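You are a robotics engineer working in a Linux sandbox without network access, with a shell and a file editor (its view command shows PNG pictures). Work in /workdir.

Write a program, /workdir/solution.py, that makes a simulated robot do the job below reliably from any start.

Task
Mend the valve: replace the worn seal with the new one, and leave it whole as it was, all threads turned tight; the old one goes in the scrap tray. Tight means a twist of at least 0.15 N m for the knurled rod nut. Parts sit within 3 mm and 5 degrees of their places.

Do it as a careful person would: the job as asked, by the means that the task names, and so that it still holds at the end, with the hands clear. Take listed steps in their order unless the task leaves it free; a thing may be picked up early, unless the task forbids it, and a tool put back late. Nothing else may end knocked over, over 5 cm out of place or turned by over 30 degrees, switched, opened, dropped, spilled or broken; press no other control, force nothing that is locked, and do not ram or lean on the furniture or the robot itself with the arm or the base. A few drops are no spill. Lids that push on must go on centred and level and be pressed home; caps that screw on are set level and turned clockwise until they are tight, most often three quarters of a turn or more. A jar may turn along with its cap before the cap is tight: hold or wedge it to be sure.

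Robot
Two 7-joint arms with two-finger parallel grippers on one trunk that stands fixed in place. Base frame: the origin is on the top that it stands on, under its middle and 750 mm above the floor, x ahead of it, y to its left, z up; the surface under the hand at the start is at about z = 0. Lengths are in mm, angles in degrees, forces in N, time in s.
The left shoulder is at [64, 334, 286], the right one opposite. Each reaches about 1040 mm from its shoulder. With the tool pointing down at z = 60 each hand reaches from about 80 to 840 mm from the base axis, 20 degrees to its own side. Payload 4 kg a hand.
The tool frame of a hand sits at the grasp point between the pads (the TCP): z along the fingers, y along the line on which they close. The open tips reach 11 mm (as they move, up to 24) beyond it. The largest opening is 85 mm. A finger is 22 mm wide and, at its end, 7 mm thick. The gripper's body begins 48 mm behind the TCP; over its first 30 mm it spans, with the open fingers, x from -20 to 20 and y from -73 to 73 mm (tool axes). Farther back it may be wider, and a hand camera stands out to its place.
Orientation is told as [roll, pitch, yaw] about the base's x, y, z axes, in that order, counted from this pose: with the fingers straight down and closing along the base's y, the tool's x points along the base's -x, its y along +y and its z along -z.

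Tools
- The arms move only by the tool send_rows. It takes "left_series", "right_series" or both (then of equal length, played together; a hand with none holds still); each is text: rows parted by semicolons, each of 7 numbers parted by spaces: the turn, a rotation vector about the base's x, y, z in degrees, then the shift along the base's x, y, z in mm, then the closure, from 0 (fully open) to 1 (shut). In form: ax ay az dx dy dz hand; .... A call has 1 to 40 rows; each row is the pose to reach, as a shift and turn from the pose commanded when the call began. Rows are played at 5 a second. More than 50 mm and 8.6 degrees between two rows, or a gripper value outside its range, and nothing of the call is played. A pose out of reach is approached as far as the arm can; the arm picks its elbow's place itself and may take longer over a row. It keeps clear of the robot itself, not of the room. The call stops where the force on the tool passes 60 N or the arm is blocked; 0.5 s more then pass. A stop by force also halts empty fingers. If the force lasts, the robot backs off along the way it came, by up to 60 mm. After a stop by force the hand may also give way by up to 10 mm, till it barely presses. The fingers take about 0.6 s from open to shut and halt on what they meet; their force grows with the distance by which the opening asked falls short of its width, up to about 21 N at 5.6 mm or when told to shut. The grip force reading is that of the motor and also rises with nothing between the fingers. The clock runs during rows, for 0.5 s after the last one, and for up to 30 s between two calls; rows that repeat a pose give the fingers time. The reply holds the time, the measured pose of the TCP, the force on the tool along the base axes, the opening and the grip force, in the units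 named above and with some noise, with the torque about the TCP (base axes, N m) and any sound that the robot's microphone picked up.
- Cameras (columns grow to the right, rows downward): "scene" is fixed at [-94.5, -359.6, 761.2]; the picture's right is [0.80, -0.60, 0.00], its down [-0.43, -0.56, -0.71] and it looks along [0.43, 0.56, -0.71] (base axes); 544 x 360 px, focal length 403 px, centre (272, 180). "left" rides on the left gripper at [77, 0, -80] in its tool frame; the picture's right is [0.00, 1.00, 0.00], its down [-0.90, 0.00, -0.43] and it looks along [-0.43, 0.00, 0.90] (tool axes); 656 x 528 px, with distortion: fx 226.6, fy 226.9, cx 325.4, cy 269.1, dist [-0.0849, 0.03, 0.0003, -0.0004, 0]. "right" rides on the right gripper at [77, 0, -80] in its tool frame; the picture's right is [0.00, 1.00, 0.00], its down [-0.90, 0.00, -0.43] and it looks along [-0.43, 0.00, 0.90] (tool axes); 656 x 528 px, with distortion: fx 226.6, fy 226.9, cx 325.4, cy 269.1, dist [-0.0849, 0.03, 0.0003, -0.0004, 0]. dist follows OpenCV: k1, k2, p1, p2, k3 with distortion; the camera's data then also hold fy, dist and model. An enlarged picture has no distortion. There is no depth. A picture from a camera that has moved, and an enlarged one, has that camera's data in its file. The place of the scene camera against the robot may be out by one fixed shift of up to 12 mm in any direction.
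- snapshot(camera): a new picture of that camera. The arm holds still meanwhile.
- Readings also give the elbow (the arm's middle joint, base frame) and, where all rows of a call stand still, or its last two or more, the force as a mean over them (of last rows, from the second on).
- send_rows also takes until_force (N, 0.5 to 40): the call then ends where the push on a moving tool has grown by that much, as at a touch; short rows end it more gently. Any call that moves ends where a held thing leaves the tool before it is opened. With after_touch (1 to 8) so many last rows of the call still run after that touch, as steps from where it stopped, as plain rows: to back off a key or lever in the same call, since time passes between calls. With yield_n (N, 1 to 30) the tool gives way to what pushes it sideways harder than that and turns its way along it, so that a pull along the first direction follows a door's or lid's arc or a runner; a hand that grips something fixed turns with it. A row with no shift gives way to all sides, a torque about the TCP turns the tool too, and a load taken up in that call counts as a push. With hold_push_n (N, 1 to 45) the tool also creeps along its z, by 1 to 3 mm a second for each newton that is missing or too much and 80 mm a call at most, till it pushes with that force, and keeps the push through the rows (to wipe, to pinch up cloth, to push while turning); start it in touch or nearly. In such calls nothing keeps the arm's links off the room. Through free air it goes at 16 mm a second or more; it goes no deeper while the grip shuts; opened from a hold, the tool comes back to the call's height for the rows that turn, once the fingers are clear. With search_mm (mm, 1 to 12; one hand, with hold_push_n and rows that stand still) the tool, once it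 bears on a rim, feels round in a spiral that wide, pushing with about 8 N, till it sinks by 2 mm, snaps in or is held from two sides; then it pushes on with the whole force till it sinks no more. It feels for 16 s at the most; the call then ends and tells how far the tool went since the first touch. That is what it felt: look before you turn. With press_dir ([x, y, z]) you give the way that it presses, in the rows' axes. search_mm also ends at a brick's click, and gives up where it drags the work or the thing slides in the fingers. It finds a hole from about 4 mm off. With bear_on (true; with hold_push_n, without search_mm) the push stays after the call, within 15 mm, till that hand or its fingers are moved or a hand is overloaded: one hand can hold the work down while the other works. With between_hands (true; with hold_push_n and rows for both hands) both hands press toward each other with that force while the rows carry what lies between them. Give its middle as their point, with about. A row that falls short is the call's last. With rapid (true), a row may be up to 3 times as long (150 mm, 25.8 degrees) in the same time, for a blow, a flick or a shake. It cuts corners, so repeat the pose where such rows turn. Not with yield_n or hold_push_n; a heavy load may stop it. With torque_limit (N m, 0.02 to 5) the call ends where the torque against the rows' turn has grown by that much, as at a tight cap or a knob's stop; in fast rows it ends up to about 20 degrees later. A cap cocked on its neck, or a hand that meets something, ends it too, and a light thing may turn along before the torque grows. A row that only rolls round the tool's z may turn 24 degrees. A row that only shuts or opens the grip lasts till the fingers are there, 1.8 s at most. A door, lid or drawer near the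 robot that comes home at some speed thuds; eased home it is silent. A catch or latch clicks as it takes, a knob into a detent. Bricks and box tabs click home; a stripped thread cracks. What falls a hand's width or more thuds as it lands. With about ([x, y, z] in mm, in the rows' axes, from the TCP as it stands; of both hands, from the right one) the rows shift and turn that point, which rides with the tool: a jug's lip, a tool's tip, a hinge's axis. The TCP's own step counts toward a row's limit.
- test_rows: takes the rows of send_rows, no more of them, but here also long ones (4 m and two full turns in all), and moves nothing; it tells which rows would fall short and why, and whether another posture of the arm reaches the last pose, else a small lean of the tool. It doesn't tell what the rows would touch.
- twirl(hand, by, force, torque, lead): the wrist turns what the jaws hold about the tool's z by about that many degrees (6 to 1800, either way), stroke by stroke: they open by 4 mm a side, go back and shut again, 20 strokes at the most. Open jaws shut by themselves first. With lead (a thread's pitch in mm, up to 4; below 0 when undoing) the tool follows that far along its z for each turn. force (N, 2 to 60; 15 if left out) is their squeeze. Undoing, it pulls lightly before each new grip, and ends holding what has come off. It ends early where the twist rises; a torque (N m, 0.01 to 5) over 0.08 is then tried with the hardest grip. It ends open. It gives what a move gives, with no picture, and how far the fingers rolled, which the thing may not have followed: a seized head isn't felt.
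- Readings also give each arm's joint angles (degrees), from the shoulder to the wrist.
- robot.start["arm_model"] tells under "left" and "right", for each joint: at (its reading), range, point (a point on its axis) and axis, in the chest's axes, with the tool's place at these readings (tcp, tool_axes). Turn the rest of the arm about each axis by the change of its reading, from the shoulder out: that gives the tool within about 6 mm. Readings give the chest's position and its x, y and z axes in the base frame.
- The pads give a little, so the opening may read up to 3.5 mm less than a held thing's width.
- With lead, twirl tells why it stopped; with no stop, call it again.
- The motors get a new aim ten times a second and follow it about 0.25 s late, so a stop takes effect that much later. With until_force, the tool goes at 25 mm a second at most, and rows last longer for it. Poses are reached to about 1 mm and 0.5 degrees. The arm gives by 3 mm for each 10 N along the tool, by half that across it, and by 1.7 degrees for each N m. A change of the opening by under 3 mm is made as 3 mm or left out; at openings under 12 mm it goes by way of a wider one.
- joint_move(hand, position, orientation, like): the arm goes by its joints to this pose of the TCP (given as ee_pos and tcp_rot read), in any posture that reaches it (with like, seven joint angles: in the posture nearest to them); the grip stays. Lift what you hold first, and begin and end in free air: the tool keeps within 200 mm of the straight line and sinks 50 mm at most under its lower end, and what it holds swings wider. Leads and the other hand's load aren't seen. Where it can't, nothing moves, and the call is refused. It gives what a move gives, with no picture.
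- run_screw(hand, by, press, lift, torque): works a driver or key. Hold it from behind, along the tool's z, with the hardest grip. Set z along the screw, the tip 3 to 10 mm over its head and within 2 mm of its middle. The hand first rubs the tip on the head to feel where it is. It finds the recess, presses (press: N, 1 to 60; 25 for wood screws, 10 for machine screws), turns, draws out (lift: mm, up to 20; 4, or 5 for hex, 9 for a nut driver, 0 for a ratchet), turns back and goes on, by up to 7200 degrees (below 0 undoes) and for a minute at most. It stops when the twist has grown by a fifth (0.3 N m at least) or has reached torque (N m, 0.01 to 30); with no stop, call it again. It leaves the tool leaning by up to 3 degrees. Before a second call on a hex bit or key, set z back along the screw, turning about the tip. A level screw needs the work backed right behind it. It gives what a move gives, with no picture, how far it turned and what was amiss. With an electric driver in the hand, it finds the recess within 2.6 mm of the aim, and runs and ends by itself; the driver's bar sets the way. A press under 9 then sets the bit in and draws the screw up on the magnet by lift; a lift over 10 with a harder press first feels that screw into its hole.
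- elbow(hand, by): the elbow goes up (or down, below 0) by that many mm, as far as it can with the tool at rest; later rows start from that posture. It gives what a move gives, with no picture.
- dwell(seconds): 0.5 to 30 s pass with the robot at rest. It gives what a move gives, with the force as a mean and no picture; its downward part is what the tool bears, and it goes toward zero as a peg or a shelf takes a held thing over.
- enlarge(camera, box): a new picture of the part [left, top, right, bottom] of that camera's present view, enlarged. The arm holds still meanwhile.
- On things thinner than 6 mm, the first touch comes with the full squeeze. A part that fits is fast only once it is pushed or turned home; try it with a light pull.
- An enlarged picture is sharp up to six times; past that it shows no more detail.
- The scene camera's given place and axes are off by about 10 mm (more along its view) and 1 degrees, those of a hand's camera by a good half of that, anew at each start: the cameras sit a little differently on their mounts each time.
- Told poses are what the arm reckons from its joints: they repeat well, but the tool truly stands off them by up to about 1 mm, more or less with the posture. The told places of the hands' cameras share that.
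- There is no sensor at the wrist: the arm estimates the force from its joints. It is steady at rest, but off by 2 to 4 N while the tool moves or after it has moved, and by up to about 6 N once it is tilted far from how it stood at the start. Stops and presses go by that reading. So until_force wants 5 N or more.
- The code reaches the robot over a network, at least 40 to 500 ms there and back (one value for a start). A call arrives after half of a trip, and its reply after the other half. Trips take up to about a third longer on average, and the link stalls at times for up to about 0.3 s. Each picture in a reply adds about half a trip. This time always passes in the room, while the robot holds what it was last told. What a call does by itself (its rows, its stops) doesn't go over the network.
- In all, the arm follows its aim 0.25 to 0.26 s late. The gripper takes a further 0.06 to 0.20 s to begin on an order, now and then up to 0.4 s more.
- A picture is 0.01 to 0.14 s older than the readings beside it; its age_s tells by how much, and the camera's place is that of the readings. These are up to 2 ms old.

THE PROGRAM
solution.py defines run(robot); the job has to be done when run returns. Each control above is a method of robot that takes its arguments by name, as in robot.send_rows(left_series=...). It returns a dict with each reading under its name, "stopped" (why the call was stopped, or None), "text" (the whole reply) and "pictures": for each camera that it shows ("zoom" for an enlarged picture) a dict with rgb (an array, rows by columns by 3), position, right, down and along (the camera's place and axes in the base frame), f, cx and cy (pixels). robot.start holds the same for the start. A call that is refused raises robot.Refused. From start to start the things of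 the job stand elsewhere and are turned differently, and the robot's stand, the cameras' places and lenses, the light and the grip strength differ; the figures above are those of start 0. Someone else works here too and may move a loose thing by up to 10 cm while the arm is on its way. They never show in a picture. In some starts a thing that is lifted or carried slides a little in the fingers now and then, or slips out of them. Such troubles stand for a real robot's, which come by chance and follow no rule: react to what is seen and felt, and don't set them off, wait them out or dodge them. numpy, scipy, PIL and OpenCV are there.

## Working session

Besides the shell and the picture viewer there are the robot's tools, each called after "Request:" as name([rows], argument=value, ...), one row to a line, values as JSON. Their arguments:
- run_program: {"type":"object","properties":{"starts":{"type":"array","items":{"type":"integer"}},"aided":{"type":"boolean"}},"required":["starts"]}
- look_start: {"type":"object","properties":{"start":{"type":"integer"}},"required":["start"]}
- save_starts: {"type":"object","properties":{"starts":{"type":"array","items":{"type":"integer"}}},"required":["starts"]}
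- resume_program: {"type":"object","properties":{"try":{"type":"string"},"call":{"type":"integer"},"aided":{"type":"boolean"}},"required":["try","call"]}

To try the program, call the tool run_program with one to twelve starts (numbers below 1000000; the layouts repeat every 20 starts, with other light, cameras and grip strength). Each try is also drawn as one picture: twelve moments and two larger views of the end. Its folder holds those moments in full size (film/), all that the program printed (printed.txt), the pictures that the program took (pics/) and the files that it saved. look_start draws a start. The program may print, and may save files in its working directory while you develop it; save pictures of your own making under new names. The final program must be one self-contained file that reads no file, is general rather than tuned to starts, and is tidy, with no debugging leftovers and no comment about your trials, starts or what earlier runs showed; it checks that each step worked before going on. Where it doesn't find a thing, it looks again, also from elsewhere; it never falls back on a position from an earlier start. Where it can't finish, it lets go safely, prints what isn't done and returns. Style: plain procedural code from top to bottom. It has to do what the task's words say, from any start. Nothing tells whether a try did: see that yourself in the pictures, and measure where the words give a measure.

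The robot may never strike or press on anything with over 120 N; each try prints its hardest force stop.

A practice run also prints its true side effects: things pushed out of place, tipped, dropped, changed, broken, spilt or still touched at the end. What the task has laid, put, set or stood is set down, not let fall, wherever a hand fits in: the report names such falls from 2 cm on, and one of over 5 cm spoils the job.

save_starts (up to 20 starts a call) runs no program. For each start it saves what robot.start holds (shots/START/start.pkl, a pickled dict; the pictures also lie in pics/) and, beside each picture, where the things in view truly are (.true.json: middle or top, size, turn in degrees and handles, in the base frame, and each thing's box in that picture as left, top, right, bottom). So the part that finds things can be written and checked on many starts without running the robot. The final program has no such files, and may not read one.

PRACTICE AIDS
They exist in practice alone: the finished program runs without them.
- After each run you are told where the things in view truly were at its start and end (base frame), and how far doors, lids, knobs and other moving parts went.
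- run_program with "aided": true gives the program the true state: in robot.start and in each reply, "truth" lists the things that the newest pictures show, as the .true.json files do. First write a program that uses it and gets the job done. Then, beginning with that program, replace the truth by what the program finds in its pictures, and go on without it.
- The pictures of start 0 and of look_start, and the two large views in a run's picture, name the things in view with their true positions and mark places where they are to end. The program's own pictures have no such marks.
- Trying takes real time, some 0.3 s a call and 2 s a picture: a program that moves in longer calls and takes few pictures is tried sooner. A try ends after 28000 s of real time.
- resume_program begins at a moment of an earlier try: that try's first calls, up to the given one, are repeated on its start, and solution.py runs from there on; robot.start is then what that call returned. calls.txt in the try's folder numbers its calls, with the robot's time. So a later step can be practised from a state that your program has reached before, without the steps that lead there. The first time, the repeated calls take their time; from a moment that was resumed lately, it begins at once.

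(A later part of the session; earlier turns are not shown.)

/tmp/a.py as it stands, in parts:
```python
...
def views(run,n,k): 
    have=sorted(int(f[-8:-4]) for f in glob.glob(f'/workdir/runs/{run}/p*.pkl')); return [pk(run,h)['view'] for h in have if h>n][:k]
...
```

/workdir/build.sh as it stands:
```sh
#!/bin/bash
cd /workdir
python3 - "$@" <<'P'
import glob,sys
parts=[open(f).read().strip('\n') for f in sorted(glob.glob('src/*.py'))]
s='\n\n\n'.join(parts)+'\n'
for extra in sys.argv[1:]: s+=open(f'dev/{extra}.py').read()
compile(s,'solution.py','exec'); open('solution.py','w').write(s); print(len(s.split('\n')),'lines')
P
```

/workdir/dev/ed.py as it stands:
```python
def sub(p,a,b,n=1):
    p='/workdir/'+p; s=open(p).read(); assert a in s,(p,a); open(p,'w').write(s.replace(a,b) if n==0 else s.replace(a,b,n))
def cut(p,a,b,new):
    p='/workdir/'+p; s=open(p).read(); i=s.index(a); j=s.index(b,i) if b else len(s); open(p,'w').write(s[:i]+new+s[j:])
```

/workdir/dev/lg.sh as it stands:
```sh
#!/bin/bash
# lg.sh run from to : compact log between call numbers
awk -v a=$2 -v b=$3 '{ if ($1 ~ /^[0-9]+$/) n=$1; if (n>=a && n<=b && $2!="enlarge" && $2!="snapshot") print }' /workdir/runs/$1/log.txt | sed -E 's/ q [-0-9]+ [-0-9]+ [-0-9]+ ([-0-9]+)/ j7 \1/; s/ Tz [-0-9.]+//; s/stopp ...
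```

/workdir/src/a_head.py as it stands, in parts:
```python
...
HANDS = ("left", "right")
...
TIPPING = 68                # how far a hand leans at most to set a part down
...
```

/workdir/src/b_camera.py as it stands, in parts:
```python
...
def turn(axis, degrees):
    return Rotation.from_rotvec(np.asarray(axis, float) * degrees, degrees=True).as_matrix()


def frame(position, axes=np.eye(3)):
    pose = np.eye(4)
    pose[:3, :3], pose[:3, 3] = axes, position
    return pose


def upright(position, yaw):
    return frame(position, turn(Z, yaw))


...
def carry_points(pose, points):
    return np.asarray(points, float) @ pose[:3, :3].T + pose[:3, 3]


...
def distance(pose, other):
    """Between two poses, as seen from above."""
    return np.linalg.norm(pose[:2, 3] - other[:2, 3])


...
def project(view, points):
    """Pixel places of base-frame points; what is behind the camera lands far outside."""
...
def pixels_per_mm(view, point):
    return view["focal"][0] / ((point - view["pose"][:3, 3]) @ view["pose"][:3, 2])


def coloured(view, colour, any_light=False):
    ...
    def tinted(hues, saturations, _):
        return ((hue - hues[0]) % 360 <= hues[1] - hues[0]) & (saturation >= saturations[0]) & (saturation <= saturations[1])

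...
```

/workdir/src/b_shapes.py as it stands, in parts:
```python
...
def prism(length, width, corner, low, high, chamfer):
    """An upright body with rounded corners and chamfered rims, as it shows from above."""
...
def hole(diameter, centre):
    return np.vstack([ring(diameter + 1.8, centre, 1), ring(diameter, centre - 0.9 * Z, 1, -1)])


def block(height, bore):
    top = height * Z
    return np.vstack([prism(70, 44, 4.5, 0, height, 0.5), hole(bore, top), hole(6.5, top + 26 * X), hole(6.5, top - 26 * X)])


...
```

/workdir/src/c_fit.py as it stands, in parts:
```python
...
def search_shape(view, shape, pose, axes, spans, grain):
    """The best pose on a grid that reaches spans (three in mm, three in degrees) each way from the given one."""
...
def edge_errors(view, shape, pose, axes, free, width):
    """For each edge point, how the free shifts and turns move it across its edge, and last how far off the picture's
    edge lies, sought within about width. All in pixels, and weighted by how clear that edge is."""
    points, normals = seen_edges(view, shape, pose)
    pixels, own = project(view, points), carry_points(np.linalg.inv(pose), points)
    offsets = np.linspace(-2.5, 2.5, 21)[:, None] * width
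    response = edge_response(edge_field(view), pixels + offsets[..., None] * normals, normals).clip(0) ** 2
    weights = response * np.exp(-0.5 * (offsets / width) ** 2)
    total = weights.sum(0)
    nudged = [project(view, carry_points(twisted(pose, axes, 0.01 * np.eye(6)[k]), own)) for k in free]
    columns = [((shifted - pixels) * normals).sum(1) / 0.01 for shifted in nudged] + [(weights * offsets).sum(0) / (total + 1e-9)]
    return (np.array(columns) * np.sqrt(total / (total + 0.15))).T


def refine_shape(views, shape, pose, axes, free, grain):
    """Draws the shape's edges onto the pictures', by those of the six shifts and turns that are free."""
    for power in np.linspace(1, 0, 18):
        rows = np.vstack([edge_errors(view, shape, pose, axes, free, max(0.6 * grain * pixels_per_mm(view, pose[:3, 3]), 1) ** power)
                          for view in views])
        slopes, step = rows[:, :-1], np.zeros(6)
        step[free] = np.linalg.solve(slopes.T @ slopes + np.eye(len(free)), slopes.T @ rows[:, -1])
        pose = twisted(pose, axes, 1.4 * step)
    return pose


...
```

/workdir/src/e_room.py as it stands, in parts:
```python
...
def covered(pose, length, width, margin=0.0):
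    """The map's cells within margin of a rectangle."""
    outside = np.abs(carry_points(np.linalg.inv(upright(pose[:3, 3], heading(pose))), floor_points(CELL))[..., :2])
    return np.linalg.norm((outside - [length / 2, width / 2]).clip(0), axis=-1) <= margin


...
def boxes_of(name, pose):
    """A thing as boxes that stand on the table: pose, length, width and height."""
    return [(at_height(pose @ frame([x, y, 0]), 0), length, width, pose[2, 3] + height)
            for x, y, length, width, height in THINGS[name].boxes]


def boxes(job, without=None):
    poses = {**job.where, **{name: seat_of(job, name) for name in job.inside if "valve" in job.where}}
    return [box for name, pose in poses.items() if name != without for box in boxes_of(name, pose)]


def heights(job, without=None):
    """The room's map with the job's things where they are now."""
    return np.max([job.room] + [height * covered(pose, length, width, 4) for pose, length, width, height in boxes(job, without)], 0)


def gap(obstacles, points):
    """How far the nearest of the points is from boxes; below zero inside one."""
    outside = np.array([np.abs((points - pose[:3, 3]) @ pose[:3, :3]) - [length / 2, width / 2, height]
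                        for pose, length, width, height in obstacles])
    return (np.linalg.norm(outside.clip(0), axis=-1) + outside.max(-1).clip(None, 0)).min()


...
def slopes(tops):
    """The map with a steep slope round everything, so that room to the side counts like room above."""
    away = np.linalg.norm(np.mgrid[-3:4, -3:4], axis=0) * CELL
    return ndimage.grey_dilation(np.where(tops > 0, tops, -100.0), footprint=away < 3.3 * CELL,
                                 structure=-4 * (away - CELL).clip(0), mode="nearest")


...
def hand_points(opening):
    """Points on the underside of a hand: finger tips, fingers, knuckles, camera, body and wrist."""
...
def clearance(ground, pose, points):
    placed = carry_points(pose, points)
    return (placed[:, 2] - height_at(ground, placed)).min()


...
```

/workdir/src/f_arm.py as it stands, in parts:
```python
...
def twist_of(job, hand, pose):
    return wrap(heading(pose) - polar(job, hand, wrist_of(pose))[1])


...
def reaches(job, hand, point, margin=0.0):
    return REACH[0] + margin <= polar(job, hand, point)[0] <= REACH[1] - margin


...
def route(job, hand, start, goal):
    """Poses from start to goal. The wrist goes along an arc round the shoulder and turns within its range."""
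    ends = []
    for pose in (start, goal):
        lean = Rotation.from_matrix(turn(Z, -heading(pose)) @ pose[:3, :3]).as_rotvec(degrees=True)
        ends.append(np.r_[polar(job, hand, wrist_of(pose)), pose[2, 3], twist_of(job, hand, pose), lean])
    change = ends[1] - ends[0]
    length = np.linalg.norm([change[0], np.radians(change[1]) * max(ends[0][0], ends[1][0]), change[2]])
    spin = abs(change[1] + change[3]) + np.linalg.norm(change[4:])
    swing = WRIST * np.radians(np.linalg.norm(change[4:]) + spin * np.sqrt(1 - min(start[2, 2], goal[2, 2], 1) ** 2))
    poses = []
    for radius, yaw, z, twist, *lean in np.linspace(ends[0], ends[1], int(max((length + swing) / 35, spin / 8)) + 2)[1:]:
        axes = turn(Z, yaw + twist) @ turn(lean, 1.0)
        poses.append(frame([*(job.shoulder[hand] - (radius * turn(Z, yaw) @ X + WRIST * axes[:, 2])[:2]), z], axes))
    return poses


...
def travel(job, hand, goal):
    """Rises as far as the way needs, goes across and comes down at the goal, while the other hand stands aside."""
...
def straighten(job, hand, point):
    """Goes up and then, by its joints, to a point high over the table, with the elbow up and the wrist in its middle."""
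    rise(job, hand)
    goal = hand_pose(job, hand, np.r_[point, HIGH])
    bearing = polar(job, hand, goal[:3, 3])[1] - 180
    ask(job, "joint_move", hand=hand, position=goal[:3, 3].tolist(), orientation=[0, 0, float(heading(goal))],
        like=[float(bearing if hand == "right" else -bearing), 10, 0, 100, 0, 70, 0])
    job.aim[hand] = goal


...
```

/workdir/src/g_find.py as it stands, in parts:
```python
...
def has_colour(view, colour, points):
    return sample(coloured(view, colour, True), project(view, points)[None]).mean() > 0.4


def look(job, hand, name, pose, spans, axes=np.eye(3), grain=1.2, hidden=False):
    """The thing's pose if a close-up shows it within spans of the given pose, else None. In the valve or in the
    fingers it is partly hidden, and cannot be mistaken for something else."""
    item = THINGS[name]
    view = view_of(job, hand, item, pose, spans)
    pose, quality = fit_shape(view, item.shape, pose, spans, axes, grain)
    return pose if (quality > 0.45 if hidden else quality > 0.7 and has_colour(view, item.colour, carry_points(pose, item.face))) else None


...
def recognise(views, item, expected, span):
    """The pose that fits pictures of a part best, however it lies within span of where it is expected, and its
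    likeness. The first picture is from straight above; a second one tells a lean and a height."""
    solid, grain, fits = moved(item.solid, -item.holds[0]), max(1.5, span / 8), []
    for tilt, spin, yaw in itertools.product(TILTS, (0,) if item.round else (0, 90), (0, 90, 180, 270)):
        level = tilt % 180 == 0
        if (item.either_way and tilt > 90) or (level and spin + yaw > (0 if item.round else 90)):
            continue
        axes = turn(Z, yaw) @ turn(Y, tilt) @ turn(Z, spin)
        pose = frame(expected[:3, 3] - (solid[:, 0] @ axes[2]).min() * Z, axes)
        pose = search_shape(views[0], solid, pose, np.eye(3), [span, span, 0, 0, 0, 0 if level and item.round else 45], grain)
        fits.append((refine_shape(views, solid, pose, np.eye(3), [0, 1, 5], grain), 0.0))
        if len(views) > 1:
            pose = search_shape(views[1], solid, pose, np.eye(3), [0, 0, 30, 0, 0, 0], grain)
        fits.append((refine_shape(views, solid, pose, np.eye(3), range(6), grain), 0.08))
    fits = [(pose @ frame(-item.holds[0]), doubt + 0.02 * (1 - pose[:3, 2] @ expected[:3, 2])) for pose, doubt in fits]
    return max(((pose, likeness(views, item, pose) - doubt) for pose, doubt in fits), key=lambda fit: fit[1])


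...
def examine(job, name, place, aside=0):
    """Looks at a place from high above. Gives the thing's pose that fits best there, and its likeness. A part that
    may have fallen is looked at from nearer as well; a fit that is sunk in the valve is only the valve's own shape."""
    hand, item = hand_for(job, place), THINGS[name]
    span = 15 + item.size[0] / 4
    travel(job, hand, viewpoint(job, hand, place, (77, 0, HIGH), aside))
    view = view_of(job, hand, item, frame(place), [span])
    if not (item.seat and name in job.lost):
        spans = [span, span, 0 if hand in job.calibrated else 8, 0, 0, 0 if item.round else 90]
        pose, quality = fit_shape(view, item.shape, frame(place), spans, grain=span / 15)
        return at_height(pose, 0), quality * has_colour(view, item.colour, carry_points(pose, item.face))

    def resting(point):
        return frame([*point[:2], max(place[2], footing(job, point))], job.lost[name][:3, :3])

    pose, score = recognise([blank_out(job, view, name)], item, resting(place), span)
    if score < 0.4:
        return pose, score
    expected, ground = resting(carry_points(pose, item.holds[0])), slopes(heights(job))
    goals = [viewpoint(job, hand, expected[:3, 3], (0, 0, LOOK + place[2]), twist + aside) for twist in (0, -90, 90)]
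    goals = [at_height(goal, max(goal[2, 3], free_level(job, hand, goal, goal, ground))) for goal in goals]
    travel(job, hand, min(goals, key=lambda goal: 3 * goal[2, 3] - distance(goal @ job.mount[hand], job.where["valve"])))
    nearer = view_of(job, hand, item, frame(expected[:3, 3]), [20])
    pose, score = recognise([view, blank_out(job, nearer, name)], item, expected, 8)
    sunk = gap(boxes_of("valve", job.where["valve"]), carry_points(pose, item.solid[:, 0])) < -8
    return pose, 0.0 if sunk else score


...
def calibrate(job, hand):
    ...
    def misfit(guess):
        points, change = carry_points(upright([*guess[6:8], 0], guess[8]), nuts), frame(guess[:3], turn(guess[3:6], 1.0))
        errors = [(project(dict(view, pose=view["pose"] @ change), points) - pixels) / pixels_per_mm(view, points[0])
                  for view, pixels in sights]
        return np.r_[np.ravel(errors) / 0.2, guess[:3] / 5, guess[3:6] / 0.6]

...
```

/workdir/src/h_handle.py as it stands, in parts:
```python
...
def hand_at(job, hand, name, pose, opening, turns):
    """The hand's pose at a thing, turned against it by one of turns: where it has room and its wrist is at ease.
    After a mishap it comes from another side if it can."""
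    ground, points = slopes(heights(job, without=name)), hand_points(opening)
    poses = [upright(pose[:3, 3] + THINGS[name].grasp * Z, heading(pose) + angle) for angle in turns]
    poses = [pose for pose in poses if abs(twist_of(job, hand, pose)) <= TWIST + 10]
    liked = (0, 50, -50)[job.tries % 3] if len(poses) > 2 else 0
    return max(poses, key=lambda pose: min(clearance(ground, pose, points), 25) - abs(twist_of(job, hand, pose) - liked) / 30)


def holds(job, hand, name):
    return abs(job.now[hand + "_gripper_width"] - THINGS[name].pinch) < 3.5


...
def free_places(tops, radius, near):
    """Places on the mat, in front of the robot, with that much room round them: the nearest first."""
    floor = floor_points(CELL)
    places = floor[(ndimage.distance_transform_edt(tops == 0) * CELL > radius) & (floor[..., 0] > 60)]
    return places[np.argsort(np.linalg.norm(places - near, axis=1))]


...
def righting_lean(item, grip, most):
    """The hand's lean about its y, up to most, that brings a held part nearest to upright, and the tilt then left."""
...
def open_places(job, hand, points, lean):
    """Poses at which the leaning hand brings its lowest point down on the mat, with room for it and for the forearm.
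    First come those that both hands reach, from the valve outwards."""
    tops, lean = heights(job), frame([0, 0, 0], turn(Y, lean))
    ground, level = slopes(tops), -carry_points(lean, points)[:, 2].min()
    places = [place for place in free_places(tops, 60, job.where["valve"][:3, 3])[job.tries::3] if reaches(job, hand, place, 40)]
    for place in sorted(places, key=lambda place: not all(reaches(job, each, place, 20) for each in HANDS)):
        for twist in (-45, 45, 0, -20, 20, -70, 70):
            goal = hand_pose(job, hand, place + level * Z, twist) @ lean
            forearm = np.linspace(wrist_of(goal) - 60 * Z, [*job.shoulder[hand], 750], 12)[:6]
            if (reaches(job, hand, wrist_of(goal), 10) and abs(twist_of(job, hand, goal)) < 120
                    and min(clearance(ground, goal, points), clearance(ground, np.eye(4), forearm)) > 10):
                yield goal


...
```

```bash
cd /workdir && python3 - <<'E'
exec(open('dev/ed.py').read())
sub('src/b_camera.py','''        return ((hue - hues[0]) % 360 <= hues[1] - hues[0]) & (saturation >= saturations[0]) & (saturation <= saturations[1])''','''        return ((hue - hues[0]) % 360 <= hues[1] - hues[0]) & (saturation == saturation.clip(*saturations))''')
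sub('src/b_shapes.py','''    top = height * Z
    return np.vstack([prism(70, 44, 4.5, 0, height, 0.5), hole(bore, top), hole(6.5, top + 26 * X), hole(6.5, top - 26 * X)])''','''    holes = [hole(diameter, x * X + height * Z) for x, diameter in ((0, bore), (26, 6.5), (-26, 6.5))]
    return np.vstack([prism(70, 44, 4.5, 0, height, 0.5), *holes])''')
sub('src/c_fit.py','''    columns = [((shifted - pixels) * normals).sum(1) / 0.01 for shifted in nudged] + [(weights * offsets).sum(0) / (total + 1e-9)]
''','''    columns = [((shifted - pixels) * normals).sum(1) / 0.01 for shifted in nudged]
    columns.append((weights * offsets).sum(0) / (total + 1e-9))
''')
sub('src/c_fit.py','''        rows = np.vstack([edge_errors(view, shape, pose, axes, free, max(0.6 * grain * pixels_per_mm(view, pose[:3, 3]), 1) ** power)
                          for view in views])
''','''        widths = [max(0.6 * grain * pixels_per_mm(view, pose[:3, 3]), 1) ** power for view in views]
        rows = np.vstack([edge_errors(view, shape, pose, axes, free, width) for view, width in zip(views, widths)])
''')
sub('src/e_room.py','''    return np.max([job.room] + [height * covered(pose, length, width, 4) for pose, length, width, height in boxes(job, without)], 0)''','''    tops = [height * covered(pose, length, width, 4) for pose, length, width, height in boxes(job, without)]
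    return np.max([job.room, *tops], 0)''')
sub('src/f_arm.py','''    for radius, yaw, z, twist, *lean in np.linspace(ends[0], ends[1], int(max((length + swing) / 35, spin / 8)) + 2)[1:]:''','''    for radius, yaw, z, twist, *lean in np.linspace(*ends, int(max((length + swing) / 35, spin / 8)) + 2)[1:]:''')
sub('src/f_arm.py','''"""Goes up and then, by its joints, to a point high over the table, with the elbow up and the wrist in its middle."""''','''"""Goes up and then, by its joints, to a point high over the table, with the elbow up and the wrist at ease."""''')
sub('src/g_find.py','''    return pose if (quality > 0.45 if hidden else quality > 0.7 and has_colour(view, item.colour, carry_points(pose, item.face))) else None''','''    if hidden:
        return pose if quality > 0.45 else None
    return pose if quality > 0.7 and has_colour(view, item.colour, carry_points(pose, item.face)) else None''')
sub('src/g_find.py','''        pose = search_shape(views[0], solid, pose, np.eye(3), [span, span, 0, 0, 0, 0 if level and item.round else 45], grain)''','''        spans = [span, span, 0, 0, 0, 0 if level and item.round else 45]
        pose = search_shape(views[0], solid, pose, np.eye(3), spans, grain)''')
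sub('src/g_find.py','''    travel(job, hand, min(goals, key=lambda goal: 3 * goal[2, 3] - distance(goal @ job.mount[hand], job.where["valve"])))
''','''    travel(job, hand, min(goals, key=lambda goal: 3 * goal[2, 3] - distance(goal @ job.mount[hand], valve)))
''')
sub('src/g_find.py','''    expected, ground = resting(carry_points(pose, item.holds[0])), slopes(heights(job))
''','''    expected, ground, valve = resting(carry_points(pose, item.holds[0])), slopes(heights(job)), job.where["valve"]
''')
sub('src/g_find.py','''gap(boxes_of("valve", job.where["valve"]), ''','''gap(boxes_of("valve", valve), ''')
sub('src/g_find.py','''        errors = [(project(dict(view, pose=view["pose"] @ change), points) - pixels) / pixels_per_mm(view, points[0])
                  for view, pixels in sights]''','''        errors = [(project(dict(view, pose=view["pose"] @ change), points) - pixels) / pixels_per_mm(view, points[0])
                  for view, pixels in sights]''')
sub('src/h_handle.py','''    return max(poses, key=lambda pose: min(clearance(ground, pose, points), 25) - abs(twist_of(job, hand, pose) - liked) / 30)''','''    return max(poses, key=lambda pose: min(clearance(ground, pose, points), 25)
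               - abs(twist_of(job, hand, pose) - liked) / 30)''')
sub('src/h_handle.py','''    places = [place for place in free_places(tops, 60, job.where["valve"][:3, 3])[job.tries::3] if reaches(job, hand, place, 40)]
''','''    places = free_places(tops, 60, job.where["valve"][:3, 3])[job.tries::3]
    places = [place for place in places if reaches(job, hand, place, 40)]
''')
E
./build.sh; awk 'length>120{print FILENAME": "FNR": "$0}' src/*.py
```

```text
1414 lines
src/g_find.py: 191:         points, change = carry_points(upright([*guess[6:8], 0], guess[8]), nuts), frame(guess[:3], turn(guess[3:6], 1.0))
src/h_handle.py: 145:     most = {hand: TIPPING * (next(open_places(job, hand, hand_points(50), TIPPING), None) is not None) for hand in HANDS}
src/h_handle.py: 160:         cost = 20 * skew + abs(lean) / 15 + 3 * (hold > 0) + depth / 3 - room - min(room, 0) + job.chance.normal(0, spread)
src/h_handle.py: 162:             twist, tilt = abs(twist_of(job, hand, grasp)), righting_lean(item, np.linalg.inv(grasp) @ pose, most[hand])[1]
```

```bash
cd /workdir && python3 - <<'E'
exec(open('dev/ed.py').read())
sub('src/g_find.py','''        points, change = carry_points(upright([*guess[6:8], 0], guess[8]), nuts), frame(guess[:3], turn(guess[3:6], 1.0))
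''','''        points = carry_points(upright([*guess[6:8], 0], guess[8]), nuts)
        change = frame(guess[:3], turn(guess[3:6], 1.0))
''')
sub('src/h_handle.py','''    most = {hand: TIPPING * (next(open_places(job, hand, hand_points(50), TIPPING), None) is not None) for hand in HANDS}
''','''    can_tip = {hand: next(open_places(job, hand, hand_points(50), TIPPING), None) is not None for hand in HANDS}
''')
sub('src/h_handle.py','''        cost = 20 * skew + abs(lean) / 15 + 3 * (hold > 0) + depth / 3 - room - min(room, 0) + job.chance.normal(0, spread)
''','''        cost = 20 * skew + abs(lean) / 15 + 3 * (hold > 0) + depth / 3 - room - min(room, 0)
        cost += job.chance.normal(0, spread)
''')
sub('src/h_handle.py','''            twist, tilt = abs(twist_of(job, hand, grasp)), righting_lean(item, np.linalg.inv(grasp) @ pose, most[hand])[1]
''','''            twist = abs(twist_of(job, hand, grasp))
            tilt = righting_lean(item, np.linalg.inv(grasp) @ pose, TIPPING * can_tip[hand])[1]
''')
E
./build.sh hook; awk 'length>120{print FILENAME": "FNR": "$0}' src/*.py
```

```text
1480 lines
```

Request:
run_program(starts=[200,201,202,203,204,205,206,210,215,216,217,219])

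```text
start 200: the program ran to its end; ended at 2064 s after 841 calls; force stops 0; side effects: none; picture: runs/029_start200/film.png
truly, at the start (base frame, mm): new seal middle [262.0, 207.0, 7.0], turned 9.0 degrees; air barrel middle [240.0, 72.0, 60.0], turned -90.0 degrees; brass piston middle [240.0, 72.0, 76.0], turned -90.0 degrees; end cover middle [240.0, 72.0, 82.0], turned -90.0 degrees; knurled rod nut middle [240.0, 98.0, 97.0], turned -90.0 degrees; knurled rod nut middle [240.0, 46.0, 97.0], turned -90.0 degrees; scrap tray top [279.0, -92.0, 4.0], turned -66.0 degrees; valve leaflet middle [507.0, 203.0, 133.0], turned -100.0 degrees; parts box middle [690.0, 542.0, 23.0], turned -97.0 degrees; scrap tray middle [279.0, -92.0, 20.0], turned -66.0 degrees
truly, at the end (base frame, mm): air barrel middle [240.0, 72.0, 60.0], turned -90.0 degrees; brass piston middle [240.0, 72.0, 76.0], turned -23.0 degrees; end cover middle [378.0, -2.0, 22.0], turned -11.0 degrees; knurled rod nut middle [150.0, 129.0, 7.0], turned 101.0 degrees; knurled rod nut middle [151.0, 69.0, 7.0], turned -111.0 degrees; worn seal middle [281.0, -91.0, 11.0], turned -156.0 degrees; scrap tray top [279.0, -92.0, 4.0], turned -66.0 degrees
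[call 222] Mishap: the piston does not sit right in the fingers.
[call 285] Mishap: the new seal is not between the fingers.
[call 360] Mishap: the cover has slid in the fingers.
[call 393] Mishap: the cover has slid in the fingers.
[call 397] Mishap: the right hand stopped: stopped in row 3 (right hand): the held thing left the tool; the commanded pose is now the measured one.
[call 426] Mishap: the cover has slid in the fingers.
[call 429] Mishap: the right hand stopped: stopped in row 3 (right hand): the held thing left the tool; the commanded pose is now the measured one.
[call 639] Mishap: the cover is not to be found.
[call 837] Mishap: the cover is not to be found.
Not done: put on the cover; put on the first nut; put on the second nut.
END calls 841 t 2064.0 main right

start 201: the program ran to its end; ended at 1137 s after 500 calls; force stops 0; side effects: none; picture: runs/029_start201/film.png
truly, at the start (base frame, mm): new seal middle [148.0, 147.0, 7.0], turned -136.0 degrees; air barrel middle [240.0, 72.0, 60.0], turned -90.0 degrees; brass piston middle [240.0, 72.0, 76.0], turned -90.0 degrees; end cover middle [240.0, 72.0, 82.0], turned -90.0 degrees; knurled rod nut middle [240.0, 98.0, 97.0], turned -90.0 degrees; knurled rod nut middle [240.0, 46.0, 97.0], turned -90.0 degrees; scrap tray top [240.0, -118.0, 4.0], turned -69.0 degrees; valve leaflet middle [443.0, -46.0, 133.0], turned -91.0 degrees; scrap tray middle [240.0, -118.0, 20.0], turned -69.0 degrees
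truly, at the end (base frame, mm): new seal middle [240.0, 72.0, 49.0], turned -61.0 degrees; air barrel middle [240.0, 72.0, 60.0], turned -90.0 degrees; brass piston middle [240.0, 72.0, 76.0], turned -90.0 degrees; end cover middle [240.0, 72.0, 82.0], turned -90.0 degrees; knurled rod nut middle [240.0, 98.0, 97.0], turned 105.0 degrees; knurled rod nut middle [240.0, 46.0, 97.0], turned 115.0 degrees; worn seal middle [242.0, -117.0, 11.0], turned -159.0 degrees; scrap tray top [240.0, -118.0, 4.0], turned -69.0 degrees
The valve is mended, its nuts are tight and the worn seal is in the scrap tray.
END calls 500 t 1136.5 main right

start 202: the program ran to its end; ended at 1180 s after 481 calls; force stops 0; side effects: none; picture: runs/029_start202/film.png
truly, at the start (base frame, mm): new seal middle [230.0, -244.0, 7.0], turned -143.0 degrees; air barrel middle [380.0, 13.0, 60.0], turned 45.0 degrees; brass piston middle [380.0, 13.0, 76.0], turned 45.0 degrees; end cover middle [380.0, 13.0, 82.0], turned 45.0 degrees; knurled rod nut middle [362.0, -6.0, 97.0], turned 45.0 degrees; knurled rod nut middle [399.0, 31.0, 97.0], turned 45.0 degrees; scrap tray top [581.0, 204.0, 4.0], turned 45.0 degrees; valve leaflet middle [252.0, 208.0, 133.0], turned 43.0 degrees; scrap tray middle [581.0, 204.0, 20.0], turned 45.0 degrees
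truly, at the end (base frame, mm): new seal middle [380.0, 13.0, 49.0], turned -22.0 degrees; air barrel middle [381.0, 13.0, 60.0], turned 45.0 degrees; brass piston middle [381.0, 13.0, 76.0], turned 45.0 degrees; end cover middle [381.0, 13.0, 82.0], turned 45.0 degrees; knurled rod nut middle [362.0, -6.0, 97.0], turned -100.0 degrees; knurled rod nut middle [399.0, 31.0, 97.0], turned -88.0 degrees; worn seal middle [583.0, 202.0, 11.0], turned -45.0 degrees; scrap tray top [581.0, 204.0, 4.0], turned 45.0 degrees; supply carton middle [419.0, 653.0, 55.0], turned 48.0 degrees
The valve is mended, its nuts are tight and the worn seal is in the scrap tray.
END calls 481 t 1180.0 main left

start 203: the program ran to its end; ended at 1378 s after 532 calls; force stops 0; side effects: none; picture: runs/029_start203/film.png
truly, at the start (base frame, mm): new seal middle [75.0, 95.0, 7.0], turned -88.0 degrees; air barrel middle [190.0, 72.0, 60.0], turned -90.0 degrees; brass piston middle [190.0, 72.0, 76.0], turned -90.0 degrees; end cover middle [190.0, 72.0, 82.0], turned -90.0 degrees; knurled rod nut middle [190.0, 98.0, 97.0], turned -90.0 degrees; knurled rod nut middle [190.0, 46.0, 97.0], turned -90.0 degrees; scrap tray top [182.0, -119.0, 4.0], turned -89.0 degrees; valve leaflet middle [463.0, -19.0, 133.0], turned -91.0 degrees; parts box middle [640.0, 542.0, 23.0], turned -97.0 degrees; scrap tray middle [182.0, -119.0, 20.0], turned -89.0 degrees
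truly, at the end (base frame, mm): new seal middle [190.0, 72.0, 49.0], turned -42.0 degrees; air barrel middle [190.0, 72.0, 60.0], turned -90.0 degrees; brass piston middle [190.0, 72.0, 76.0], turned -90.0 degrees; end cover middle [190.0, 72.0, 82.0], turned -90.0 degrees; knurled rod nut middle [190.0, 98.0, 97.0], turned 119.0 degrees; knurled rod nut middle [190.0, 46.0, 97.0], turned 110.0 degrees; worn seal middle [185.0, -119.0, 11.0], turned 106.0 degrees; scrap tray top [182.0, -119.0, 4.0], turned -89.0 degrees; supply carton middle [615.0, -408.0, 55.0], turned -87.0 degrees
The valve is mended, its nuts are tight and the worn seal is in the scrap tray.
END calls 532 t 1377.9 main right

start 204: the program did not end by itself; ended at 112 s after 51 calls; force stops 0; side effects: none; picture: runs/029_start204/film.png
truly, at the start (base frame, mm): new seal middle [402.0, 235.0, 7.0], turned 11.0 degrees; air barrel middle [240.0, 22.0, 60.0], turned -90.0 degrees; brass piston middle [240.0, 22.0, 76.0], turned -90.0 degrees; end cover middle [240.0, 22.0, 82.0], turned -90.0 degrees; knurled rod nut middle [240.0, 48.0, 97.0], turned -90.0 degrees; knurled rod nut middle [240.0, -4.0, 97.0], turned -90.0 degrees; scrap tray top [144.0, -194.0, 4.0], turned -62.0 degrees; valve leaflet middle [576.0, -1.0, 133.0], turned -82.0 degrees; scrap tray middle [144.0, -194.0, 20.0], turned -62.0 degrees
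truly, at the end (base frame, mm): new seal middle [402.0, 235.0, 7.0], turned 11.0 degrees; air barrel middle [240.0, 22.0, 60.0], turned -90.0 degrees; brass piston middle [240.0, 22.0, 76.0], turned -90.0 degrees; end cover middle [240.0, 22.0, 82.0], turned -90.0 degrees; knurled rod nut middle [240.0, 48.0, 97.0], turned -90.0 degrees; knurled rod nut middle [240.0, -4.0, 97.0], turned -90.0 degrees; scrap tray top [144.0, -194.0, 4.0], turned -62.0 degrees; scrap tray middle [144.0, -194.0, 20.0], turned -62.0 degrees; valve leaflet middle [576.0, -1.0, 133.0], turned -82.0 degrees

start 205: the program ran to its end; ended at 1204 s after 492 calls; force stops 0; side effects: none; picture: runs/029_start205/film.png
truly, at the start (base frame, mm): new seal middle [183.0, -4.0, 7.0], turned 74.0 degrees; air barrel middle [240.0, 122.0, 60.0], turned -90.0 degrees; brass piston middle [240.0, 122.0, 76.0], turned -90.0 degrees; end cover middle [240.0, 122.0, 82.0], turned -90.0 degrees; knurled rod nut middle [240.0, 148.0, 97.0], turned -90.0 degrees; knurled rod nut middle [240.0, 96.0, 97.0], turned -90.0 degrees; scrap tray top [310.0, -143.0, 4.0], turned -85.0 degrees; scrap tray middle [310.0, -143.0, 20.0], turned -85.0 degrees; valve leaflet middle [572.0, 174.0, 133.0], turned -95.0 degrees; supply carton middle [665.0, -358.0, 55.0], turned -87.0 degrees; parts box middle [690.0, 592.0, 23.0], turned -97.0 degrees
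truly, at the end (base frame, mm): new seal middle [240.0, 122.0, 49.0], turned 74.0 degrees; air barrel middle [240.0, 122.0, 60.0], turned -90.0 degrees; brass piston middle [240.0, 122.0, 76.0], turned -90.0 degrees; end cover middle [240.0, 122.0, 82.0], turned -90.0 degrees; knurled rod nut middle [240.0, 148.0, 97.0], turned 97.0 degrees; knurled rod nut middle [240.0, 96.0, 97.0], turned 100.0 degrees; worn seal middle [311.0, -144.0, 11.0], turned -175.0 degrees; scrap tray top [310.0, -143.0, 4.0], turned -85.0 degrees
The valve is mended, its nuts are tight and the worn seal is in the scrap tray.
END calls 492 t 1203.5 main right

start 206: the program ran to its end; ended at 1801 s after 815 calls; force stops 0; side effects: none; picture: runs/029_start206/film.png
truly, at the start (base frame, mm): new seal middle [73.0, 76.0, 7.0], turned 145.0 degrees; air barrel middle [240.0, 122.0, 60.0], turned -90.0 degrees; brass piston middle [240.0, 122.0, 76.0], turned -90.0 degrees; end cover middle [240.0, 122.0, 82.0], turned -90.0 degrees; knurled rod nut middle [240.0, 148.0, 97.0], turned -90.0 degrees; knurled rod nut middle [240.0, 96.0, 97.0], turned -90.0 degrees; scrap tray top [310.0, -94.0, 4.0], turned -59.0 degrees; valve leaflet middle [568.0, 54.0, 133.0], turned -107.0 degrees; parts box middle [690.0, 592.0, 23.0], turned -97.0 degrees; scrap tray middle [310.0, -94.0, 20.0], turned -59.0 degrees
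truly, at the end (base frame, mm): new seal middle [240.0, 122.0, 49.0], turned 97.0 degrees; air barrel middle [240.0, 122.0, 60.0], turned -90.0 degrees; brass piston middle [240.0, 122.0, 76.0], turned -90.0 degrees; end cover middle [240.0, 122.0, 82.0], turned -90.0 degrees; knurled rod nut middle [240.0, 148.0, 97.0], turned 100.0 degrees; knurled rod nut middle [240.0, 96.0, 97.0], turned 89.0 degrees; worn seal middle [312.0, -94.0, 11.0], turned -149.0 degrees; scrap tray top [310.0, -94.0, 4.0], turned -59.0 degrees
[call 285] Mishap: the new seal has slid in the fingers.
[call 334] Mishap: the right hand stopped: stopped in row 6 (right hand): the held thing left the tool; the commanded pose is now the measured one.
[call 473] Mishap: the second nut is not between the fingers.
[call 536] Mishap: the second nut has slid in the fingers.
[call 541] Mishap: the right hand stopped: stopped in row 5 (right hand): the held thing left the tool; the commanded pose is now the measured one.
[call 742] Mishap: the second nut got a twist of only 0.14 N m.
[call 773] Mishap: the second nut got a twist of only 0.15 N m.
The valve is mended, its nuts are tight and the worn seal is in the scrap tray.
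END calls 815 t 1800.7 main right

start 210: the program ran to its end; ended at 1366 s after 596 calls; force stops 0; side effects: none; picture: runs/029_start210/film.png
truly, at the start (base frame, mm): new seal middle [121.0, 141.0, 7.0], turned 54.0 degrees; air barrel middle [240.0, 122.0, 60.0], turned -90.0 degrees; brass piston middle [240.0, 122.0, 76.0], turned -90.0 degrees; end cover middle [240.0, 122.0, 82.0], turned -90.0 degrees; knurled rod nut middle [240.0, 148.0, 97.0], turned -90.0 degrees; knurled rod nut middle [240.0, 96.0, 97.0], turned -90.0 degrees; scrap tray top [151.0, -54.0, 4.0], turned -76.0 degrees; valve leaflet middle [447.0, 83.0, 133.0], turned -91.0 degrees; parts box middle [690.0, 592.0, 23.0], turned -97.0 degrees; scrap tray middle [151.0, -54.0, 20.0], turned -76.0 degrees
truly, at the end (base frame, mm): new seal middle [240.0, 122.0, 49.0], turned 100.0 degrees; air barrel middle [240.0, 122.0, 60.0], turned -90.0 degrees; brass piston middle [240.0, 122.0, 76.0], turned -91.0 degrees; end cover middle [240.0, 122.0, 82.0], turned 90.0 degrees; knurled rod nut middle [240.0, 148.0, 97.0], turned -41.0 degrees; knurled rod nut middle [240.0, 96.0, 97.0], turned -130.0 degrees; worn seal middle [153.0, -53.0, 11.0], turned -166.0 degrees; scrap tray top [151.0, -54.0, 4.0], turned -76.0 degrees
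[call 326] Mishap: the cover has slid in the fingers.
[call 355] Mishap: the cover is not between the fingers.
The valve is mended, its nuts are tight and the worn seal is in the scrap tray.
END calls 596 t 1365.6 main right

start 215: the program ran to its end; ended at 1330 s after 604 calls; force stops 0; side effects: none; picture: runs/029_start215/film.png
truly, at the start (base frame, mm): new seal middle [189.0, 223.0, 7.0], turned 176.0 degrees; air barrel middle [190.0, -28.0, 60.0], turned -90.0 degrees; brass piston middle [190.0, -28.0, 76.0], turned -90.0 degrees; end cover middle [190.0, -28.0, 82.0], turned -90.0 degrees; knurled rod nut middle [190.0, -2.0, 97.0], turned -90.0 degrees; knurled rod nut middle [190.0, -54.0, 97.0], turned -90.0 degrees; scrap tray top [240.0, -190.0, 4.0], turned -79.0 degrees; valve leaflet middle [481.0, -100.0, 133.0], turned -97.0 degrees; scrap tray middle [240.0, -190.0, 20.0], turned -79.0 degrees
truly, at the end (base frame, mm): air barrel middle [190.0, -28.0, 60.0], turned -90.0 degrees; brass piston middle [190.0, -28.0, 76.0], turned -180.0 degrees; end cover middle [190.0, -28.0, 82.0], turned -90.0 degrees; knurled rod nut middle [190.0, -2.0, 97.0], turned -124.0 degrees; knurled rod nut middle [190.0, -54.0, 97.0], turned -72.0 degrees; worn seal middle [242.0, -190.0, 11.0], turned 11.0 degrees; scrap tray top [240.0, -190.0, 4.0], turned -79.0 degrees; supply carton middle [615.0, -508.0, 55.0], turned -87.0 degrees
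[call 321] Mishap: the left hand stopped: stopped in row 5 (left hand): the held thing left the tool; the commanded pose is now the measured one.
[call 381] Mishap: the cover has slid in the fingers.
[call 426] Mishap: the first nut is not between the fingers.
The valve is mended, its nuts are tight and the worn seal is in the scrap tray.
END calls 604 t 1329.6 main left

start 216: the program ran to its end; ended at 1203 s after 543 calls; force stops 0; side effects: none; picture: runs/029_start216/film.png
truly, at the start (base frame, mm): new seal middle [172.0, 222.0, 7.0], turned -122.0 degrees; air barrel middle [190.0, -28.0, 60.0], turned -90.0 degrees; brass piston middle [190.0, -28.0, 76.0], turned -90.0 degrees; end cover middle [190.0, -28.0, 82.0], turned -90.0 degrees; knurled rod nut middle [190.0, -2.0, 97.0], turned -90.0 degrees; knurled rod nut middle [190.0, -54.0, 97.0], turned -90.0 degrees; scrap tray top [182.0, -188.0, 4.0], turned -70.0 degrees; valve leaflet middle [446.0, -68.0, 133.0], turned -101.0 degrees; scrap tray middle [182.0, -188.0, 20.0], turned -70.0 degrees
truly, at the end (base frame, mm): new seal middle [190.0, -28.0, 49.0], turned 79.0 degrees; air barrel middle [190.0, -28.0, 60.0], turned -90.0 degrees; brass piston middle [190.0, -28.0, 76.0], turned -89.0 degrees; end cover middle [190.0, -28.0, 82.0], turned -90.0 degrees; knurled rod nut middle [190.0, -2.0, 97.0], turned 114.0 degrees; knurled rod nut middle [190.0, -54.0, 97.0], turned -98.0 degrees; worn seal middle [183.0, -188.0, 11.0], turned 20.0 degrees; scrap tray top [182.0, -188.0, 4.0], turned -70.0 degrees; supply carton middle [615.0, -508.0, 55.0], turned -87.0 degrees
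[call 294] Mishap: the new seal is not between the fingers.
The valve is mended, its nuts are tight and the worn seal is in the scrap tray.
END calls 543 t 1202.6 main left

start 217: the program ran to its end; ended at 1046 s after 468 calls; force stops 0; side effects: none; picture: runs/029_start217/film.png
truly, at the start (base frame, mm): new seal middle [349.0, 35.0, 7.0], turned 163.0 degrees; air barrel middle [240.0, 122.0, 60.0], turned -90.0 degrees; brass piston middle [240.0, 122.0, 76.0], turned -90.0 degrees; end cover middle [240.0, 122.0, 82.0], turned -90.0 degrees; knurled rod nut middle [240.0, 148.0, 97.0], turned -90.0 degrees; knurled rod nut middle [240.0, 96.0, 97.0], turned -90.0 degrees; scrap tray top [214.0, -104.0, 4.0], turned -58.0 degrees; valve leaflet middle [509.0, -8.0, 133.0], turned -98.0 degrees; scrap tray middle [214.0, -104.0, 20.0], turned -58.0 degrees; supply carton middle [665.0, -358.0, 55.0], turned -87.0 degrees
truly, at the end (base frame, mm): new seal middle [240.0, 122.0, 49.0], turned 73.0 degrees; air barrel middle [240.0, 122.0, 60.0], turned -90.0 degrees; brass piston middle [240.0, 122.0, 76.0], turned -90.0 degrees; end cover middle [240.0, 122.0, 82.0], turned -90.0 degrees; knurled rod nut middle [240.0, 148.0, 97.0], turned -110.0 degrees; knurled rod nut middle [240.0, 96.0, 97.0], turned 136.0 degrees; worn seal middle [215.0, -102.0, 11.0], turned -148.0 degrees; scrap tray top [214.0, -104.0, 4.0], turned -58.0 degrees
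The valve is mended, its nuts are tight and the worn seal is in the scrap tray.
END calls 468 t 1045.7 main right

start 219: the program ran to its end; ended at 1220 s after 521 calls; force stops 0; side effects: none; picture: runs/029_start219/film.png
truly, at the start (base frame, mm): new seal middle [304.0, 84.0, 7.0], turned 4.0 degrees; air barrel middle [240.0, -28.0, 60.0], turned -90.0 degrees; brass piston middle [240.0, -28.0, 76.0], turned -90.0 degrees; end cover middle [240.0, -28.0, 82.0], turned -90.0 degrees; knurled rod nut middle [240.0, -2.0, 97.0], turned -90.0 degrees; knurled rod nut middle [240.0, -54.0, 97.0], turned -90.0 degrees; scrap tray top [290.0, -174.0, 4.0], turned -91.0 degrees; valve leaflet middle [569.0, -84.0, 133.0], turned -92.0 degrees; scrap tray middle [290.0, -174.0, 20.0], turned -91.0 degrees
truly, at the end (base frame, mm): air barrel middle [240.0, -28.0, 60.0], turned -90.0 degrees; brass piston middle [240.0, -28.0, 76.0], turned 149.0 degrees; end cover middle [240.0, -29.0, 82.0], turned -90.0 degrees; knurled rod nut middle [240.0, -2.0, 97.0], turned 158.0 degrees; knurled rod nut middle [240.0, -54.0, 97.0], turned 137.0 degrees; worn seal middle [293.0, -174.0, 11.0], turned -1.0 degrees; scrap tray top [290.0, -174.0, 4.0], turned -91.0 degrees
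[call 306] Mishap: the piston is not between the fingers.
The valve is mended, its nuts are tight and the worn seal is in the scrap tray.
END calls 521 t 1220.3 main left
```

```bash
cd /workdir; tail -5 runs/029_start204/log.txt | cut -c1-170; cat runs/029_start204/printed.txt; tail -3 runs/029_start204/calls.txt; ls -la --time-style=full-iso runs/029_start204/ | tail -8; ls -la --time-style=full-iso runs/029_start203/p005[0-9].pkl; dmesg 2>/dev/null | tail -8; free -m; cat /sys/fs/cgroup/memory.events 2>/dev/null
```

```text
48 send r t107 | 239.1 20.8 146.0 | 0.2 0.1 -77.2 F -0.3 0.3 0.7 Tz 0.07 w 85.3 0.1 q 25 -56 36 4
49 enlarge right
     fit 238.99 20.71 0.00 y90.0 t0.0 -> 239.33 22.60 1.20 y89.6 t0.0 q0.87
50 send r t112 | 239.0 20.4 146.1 | 0.1 0.2 2.9 F 0.3 -0.7 1.1 Tz -0.02 w 85.3 0.0 q 18 -76 51 70
51 enlarge right
49 107.5 s enlarge
50 111.5 s send_rows
51 111.7 s enlarge
-rw-r--r--  1 agent agent   62719 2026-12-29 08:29:31.270121740 +0000 p0041.pkl
-rw-r--r--  1 agent agent   64693 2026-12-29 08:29:37.135430580 +0000 p0044.pkl
-rw-r--r--  1 agent agent   66106 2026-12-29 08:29:42.220333687 +0000 p0046.pkl
-rw-r--r--  1 agent agent   61408 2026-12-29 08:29:47.715764116 +0000 p0049.pkl
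-rw-r--r--  1 agent agent   64358 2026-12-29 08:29:53.845110119 +0000 p0051.pkl
drwxr-xr-x  2 agent agent    4096 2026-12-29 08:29:53.792406631 +0000 pics
-rw-r--r--  1 agent agent       0 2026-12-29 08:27:05.727596465 +0000 printed.txt
-rw-r--r--  1 agent agent   73459 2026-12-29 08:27:05.287857000 +0000 solution.py
-rw-r--r-- 1 agent agent 52727 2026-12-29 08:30:12.264794761 +0000 runs/029_start203/p0051.pkl
-rw-r--r-- 1 agent agent 56230 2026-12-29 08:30:17.292484729 +0000 runs/029_start203/p0053.pkl
-rw-r--r-- 1 agent agent 54587 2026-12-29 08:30:24.199152730 +0000 runs/029_start203/p0056.pkl
               total        used        free      shared  buff/cache   available
Mem:            3984         283        3780          13          90        3701
Swap:              0           0           0
```

```bash
cd /workdir && dev/lg.sh 029_start200 352 432 135 | grep -v ">> \(free_hands\|recover\|examine\)" | grep "fit\|look\|grip\|!!\|>>\|seen\|##\|STOP\|heard" | cut -c1-150
```

```text
  fit 139.78 -29.77 0.00 y170.2 -> 139.31 -29.47 0.00 y170.1 q0.96
  look cover OK 
>> take_hold right cover
  fit 139.31 -29.47 0.00 y170.1 -> 139.70 -30.10 0.27 y170.1 t0.2 q0.92
  look cover OK 
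  grip -0.46 0.07 -26.53 y0.1 t0.4
>> lower_into cover
  fit 240.52 72.26 119.27 y-90.4 t0.5 -> 240.67 72.47 117.53 y-90.7 t0.7 q0.93
  look cover OK 
!! MISHAP the cover has slid in the fingers
>> lay_down right
366 r until_=7 t780 | 330.2 171.0 28.6 | 0.0 0.0 -48.1 F 0.2 -1.2 1.2 w 44.0 35.8 j7 44 STOP9: the force on the tool changed by as much
>> put_right cover
>> find cover
  seen at 328 176 0 : 330 171 8 tilt 0 s0.98 []
## SEEN cover -99 90 8 t0
>> put_on cover
>> insert cover
>> pick right cover
  fit 330.01 171.40 0.00 y-48.0 -> 330.36 171.17 0.00 y-48.1 q1.00
  look cover OK 
>> take_hold right cover
  fit 330.36 171.17 0.00 y-48.1 -> 330.31 171.82 0.17 y-48.1 t0.3 q0.95
  look cover OK 
  grip -0.53 0.17 -27.43 y0.0 t0.2
>> lower_into cover
  fit 240.28 72.73 118.77 y-90.3 t0.2 -> 240.28 72.88 114.70 y-90.4 t0.2 q0.91
  look cover OK 
!! MISHAP the cover has slid in the fingers
>> lay_down right
397 r t841 | 140.1 -19.5 77.6 | -0.2 0.0 -174.2 F -1.3 -1.5 1.5 w 33.2 1.2 j7 -82 STOP3: the held thing left the tool; the commanded po
!! MISHAP the right hand stopped: STOP3: the held thing left the tool; the commanded pose is now the measured one
>> put_right cover
>> find cover
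  seen at 148 -28 0 : 157 -29 8 tilt 0 s0.98 []
## SEEN cover 102 -83 8 t0
>> put_on cover
>> insert cover
>> pick right cover
  fit 156.74 -29.06 0.00 y-6.9 -> 156.60 -28.85 0.00 y-6.9 q0.99
  look cover OK 
>> take_hold right cover
  fit 156.60 -28.85 0.00 y-6.9 -> 157.34 -28.60 0.40 y-7.0 t0.2 q0.92
  look cover OK 
  grip -0.30 0.06 -26.80 y180.0 t0.1
>> lower_into cover
  fit 239.80 73.05 119.40 y89.8 t0.2 -> 239.93 73.16 113.03 y89.7 t0.3 q0.89
  look cover OK 
!! MISHAP the cover has slid in the fingers
>> lay_down right
429 r t904 | 278.7 118.2 145.2 | -0.2 0.2 -70.9 F -1.1 -1.1 1.4 w 0.0 28.6 j7 1 STOP3: the held thing left the tool; the commanded pose
!! MISHAP the right hand stopped: STOP3: the held thing left the tool; the commanded pose is now the measured one
```

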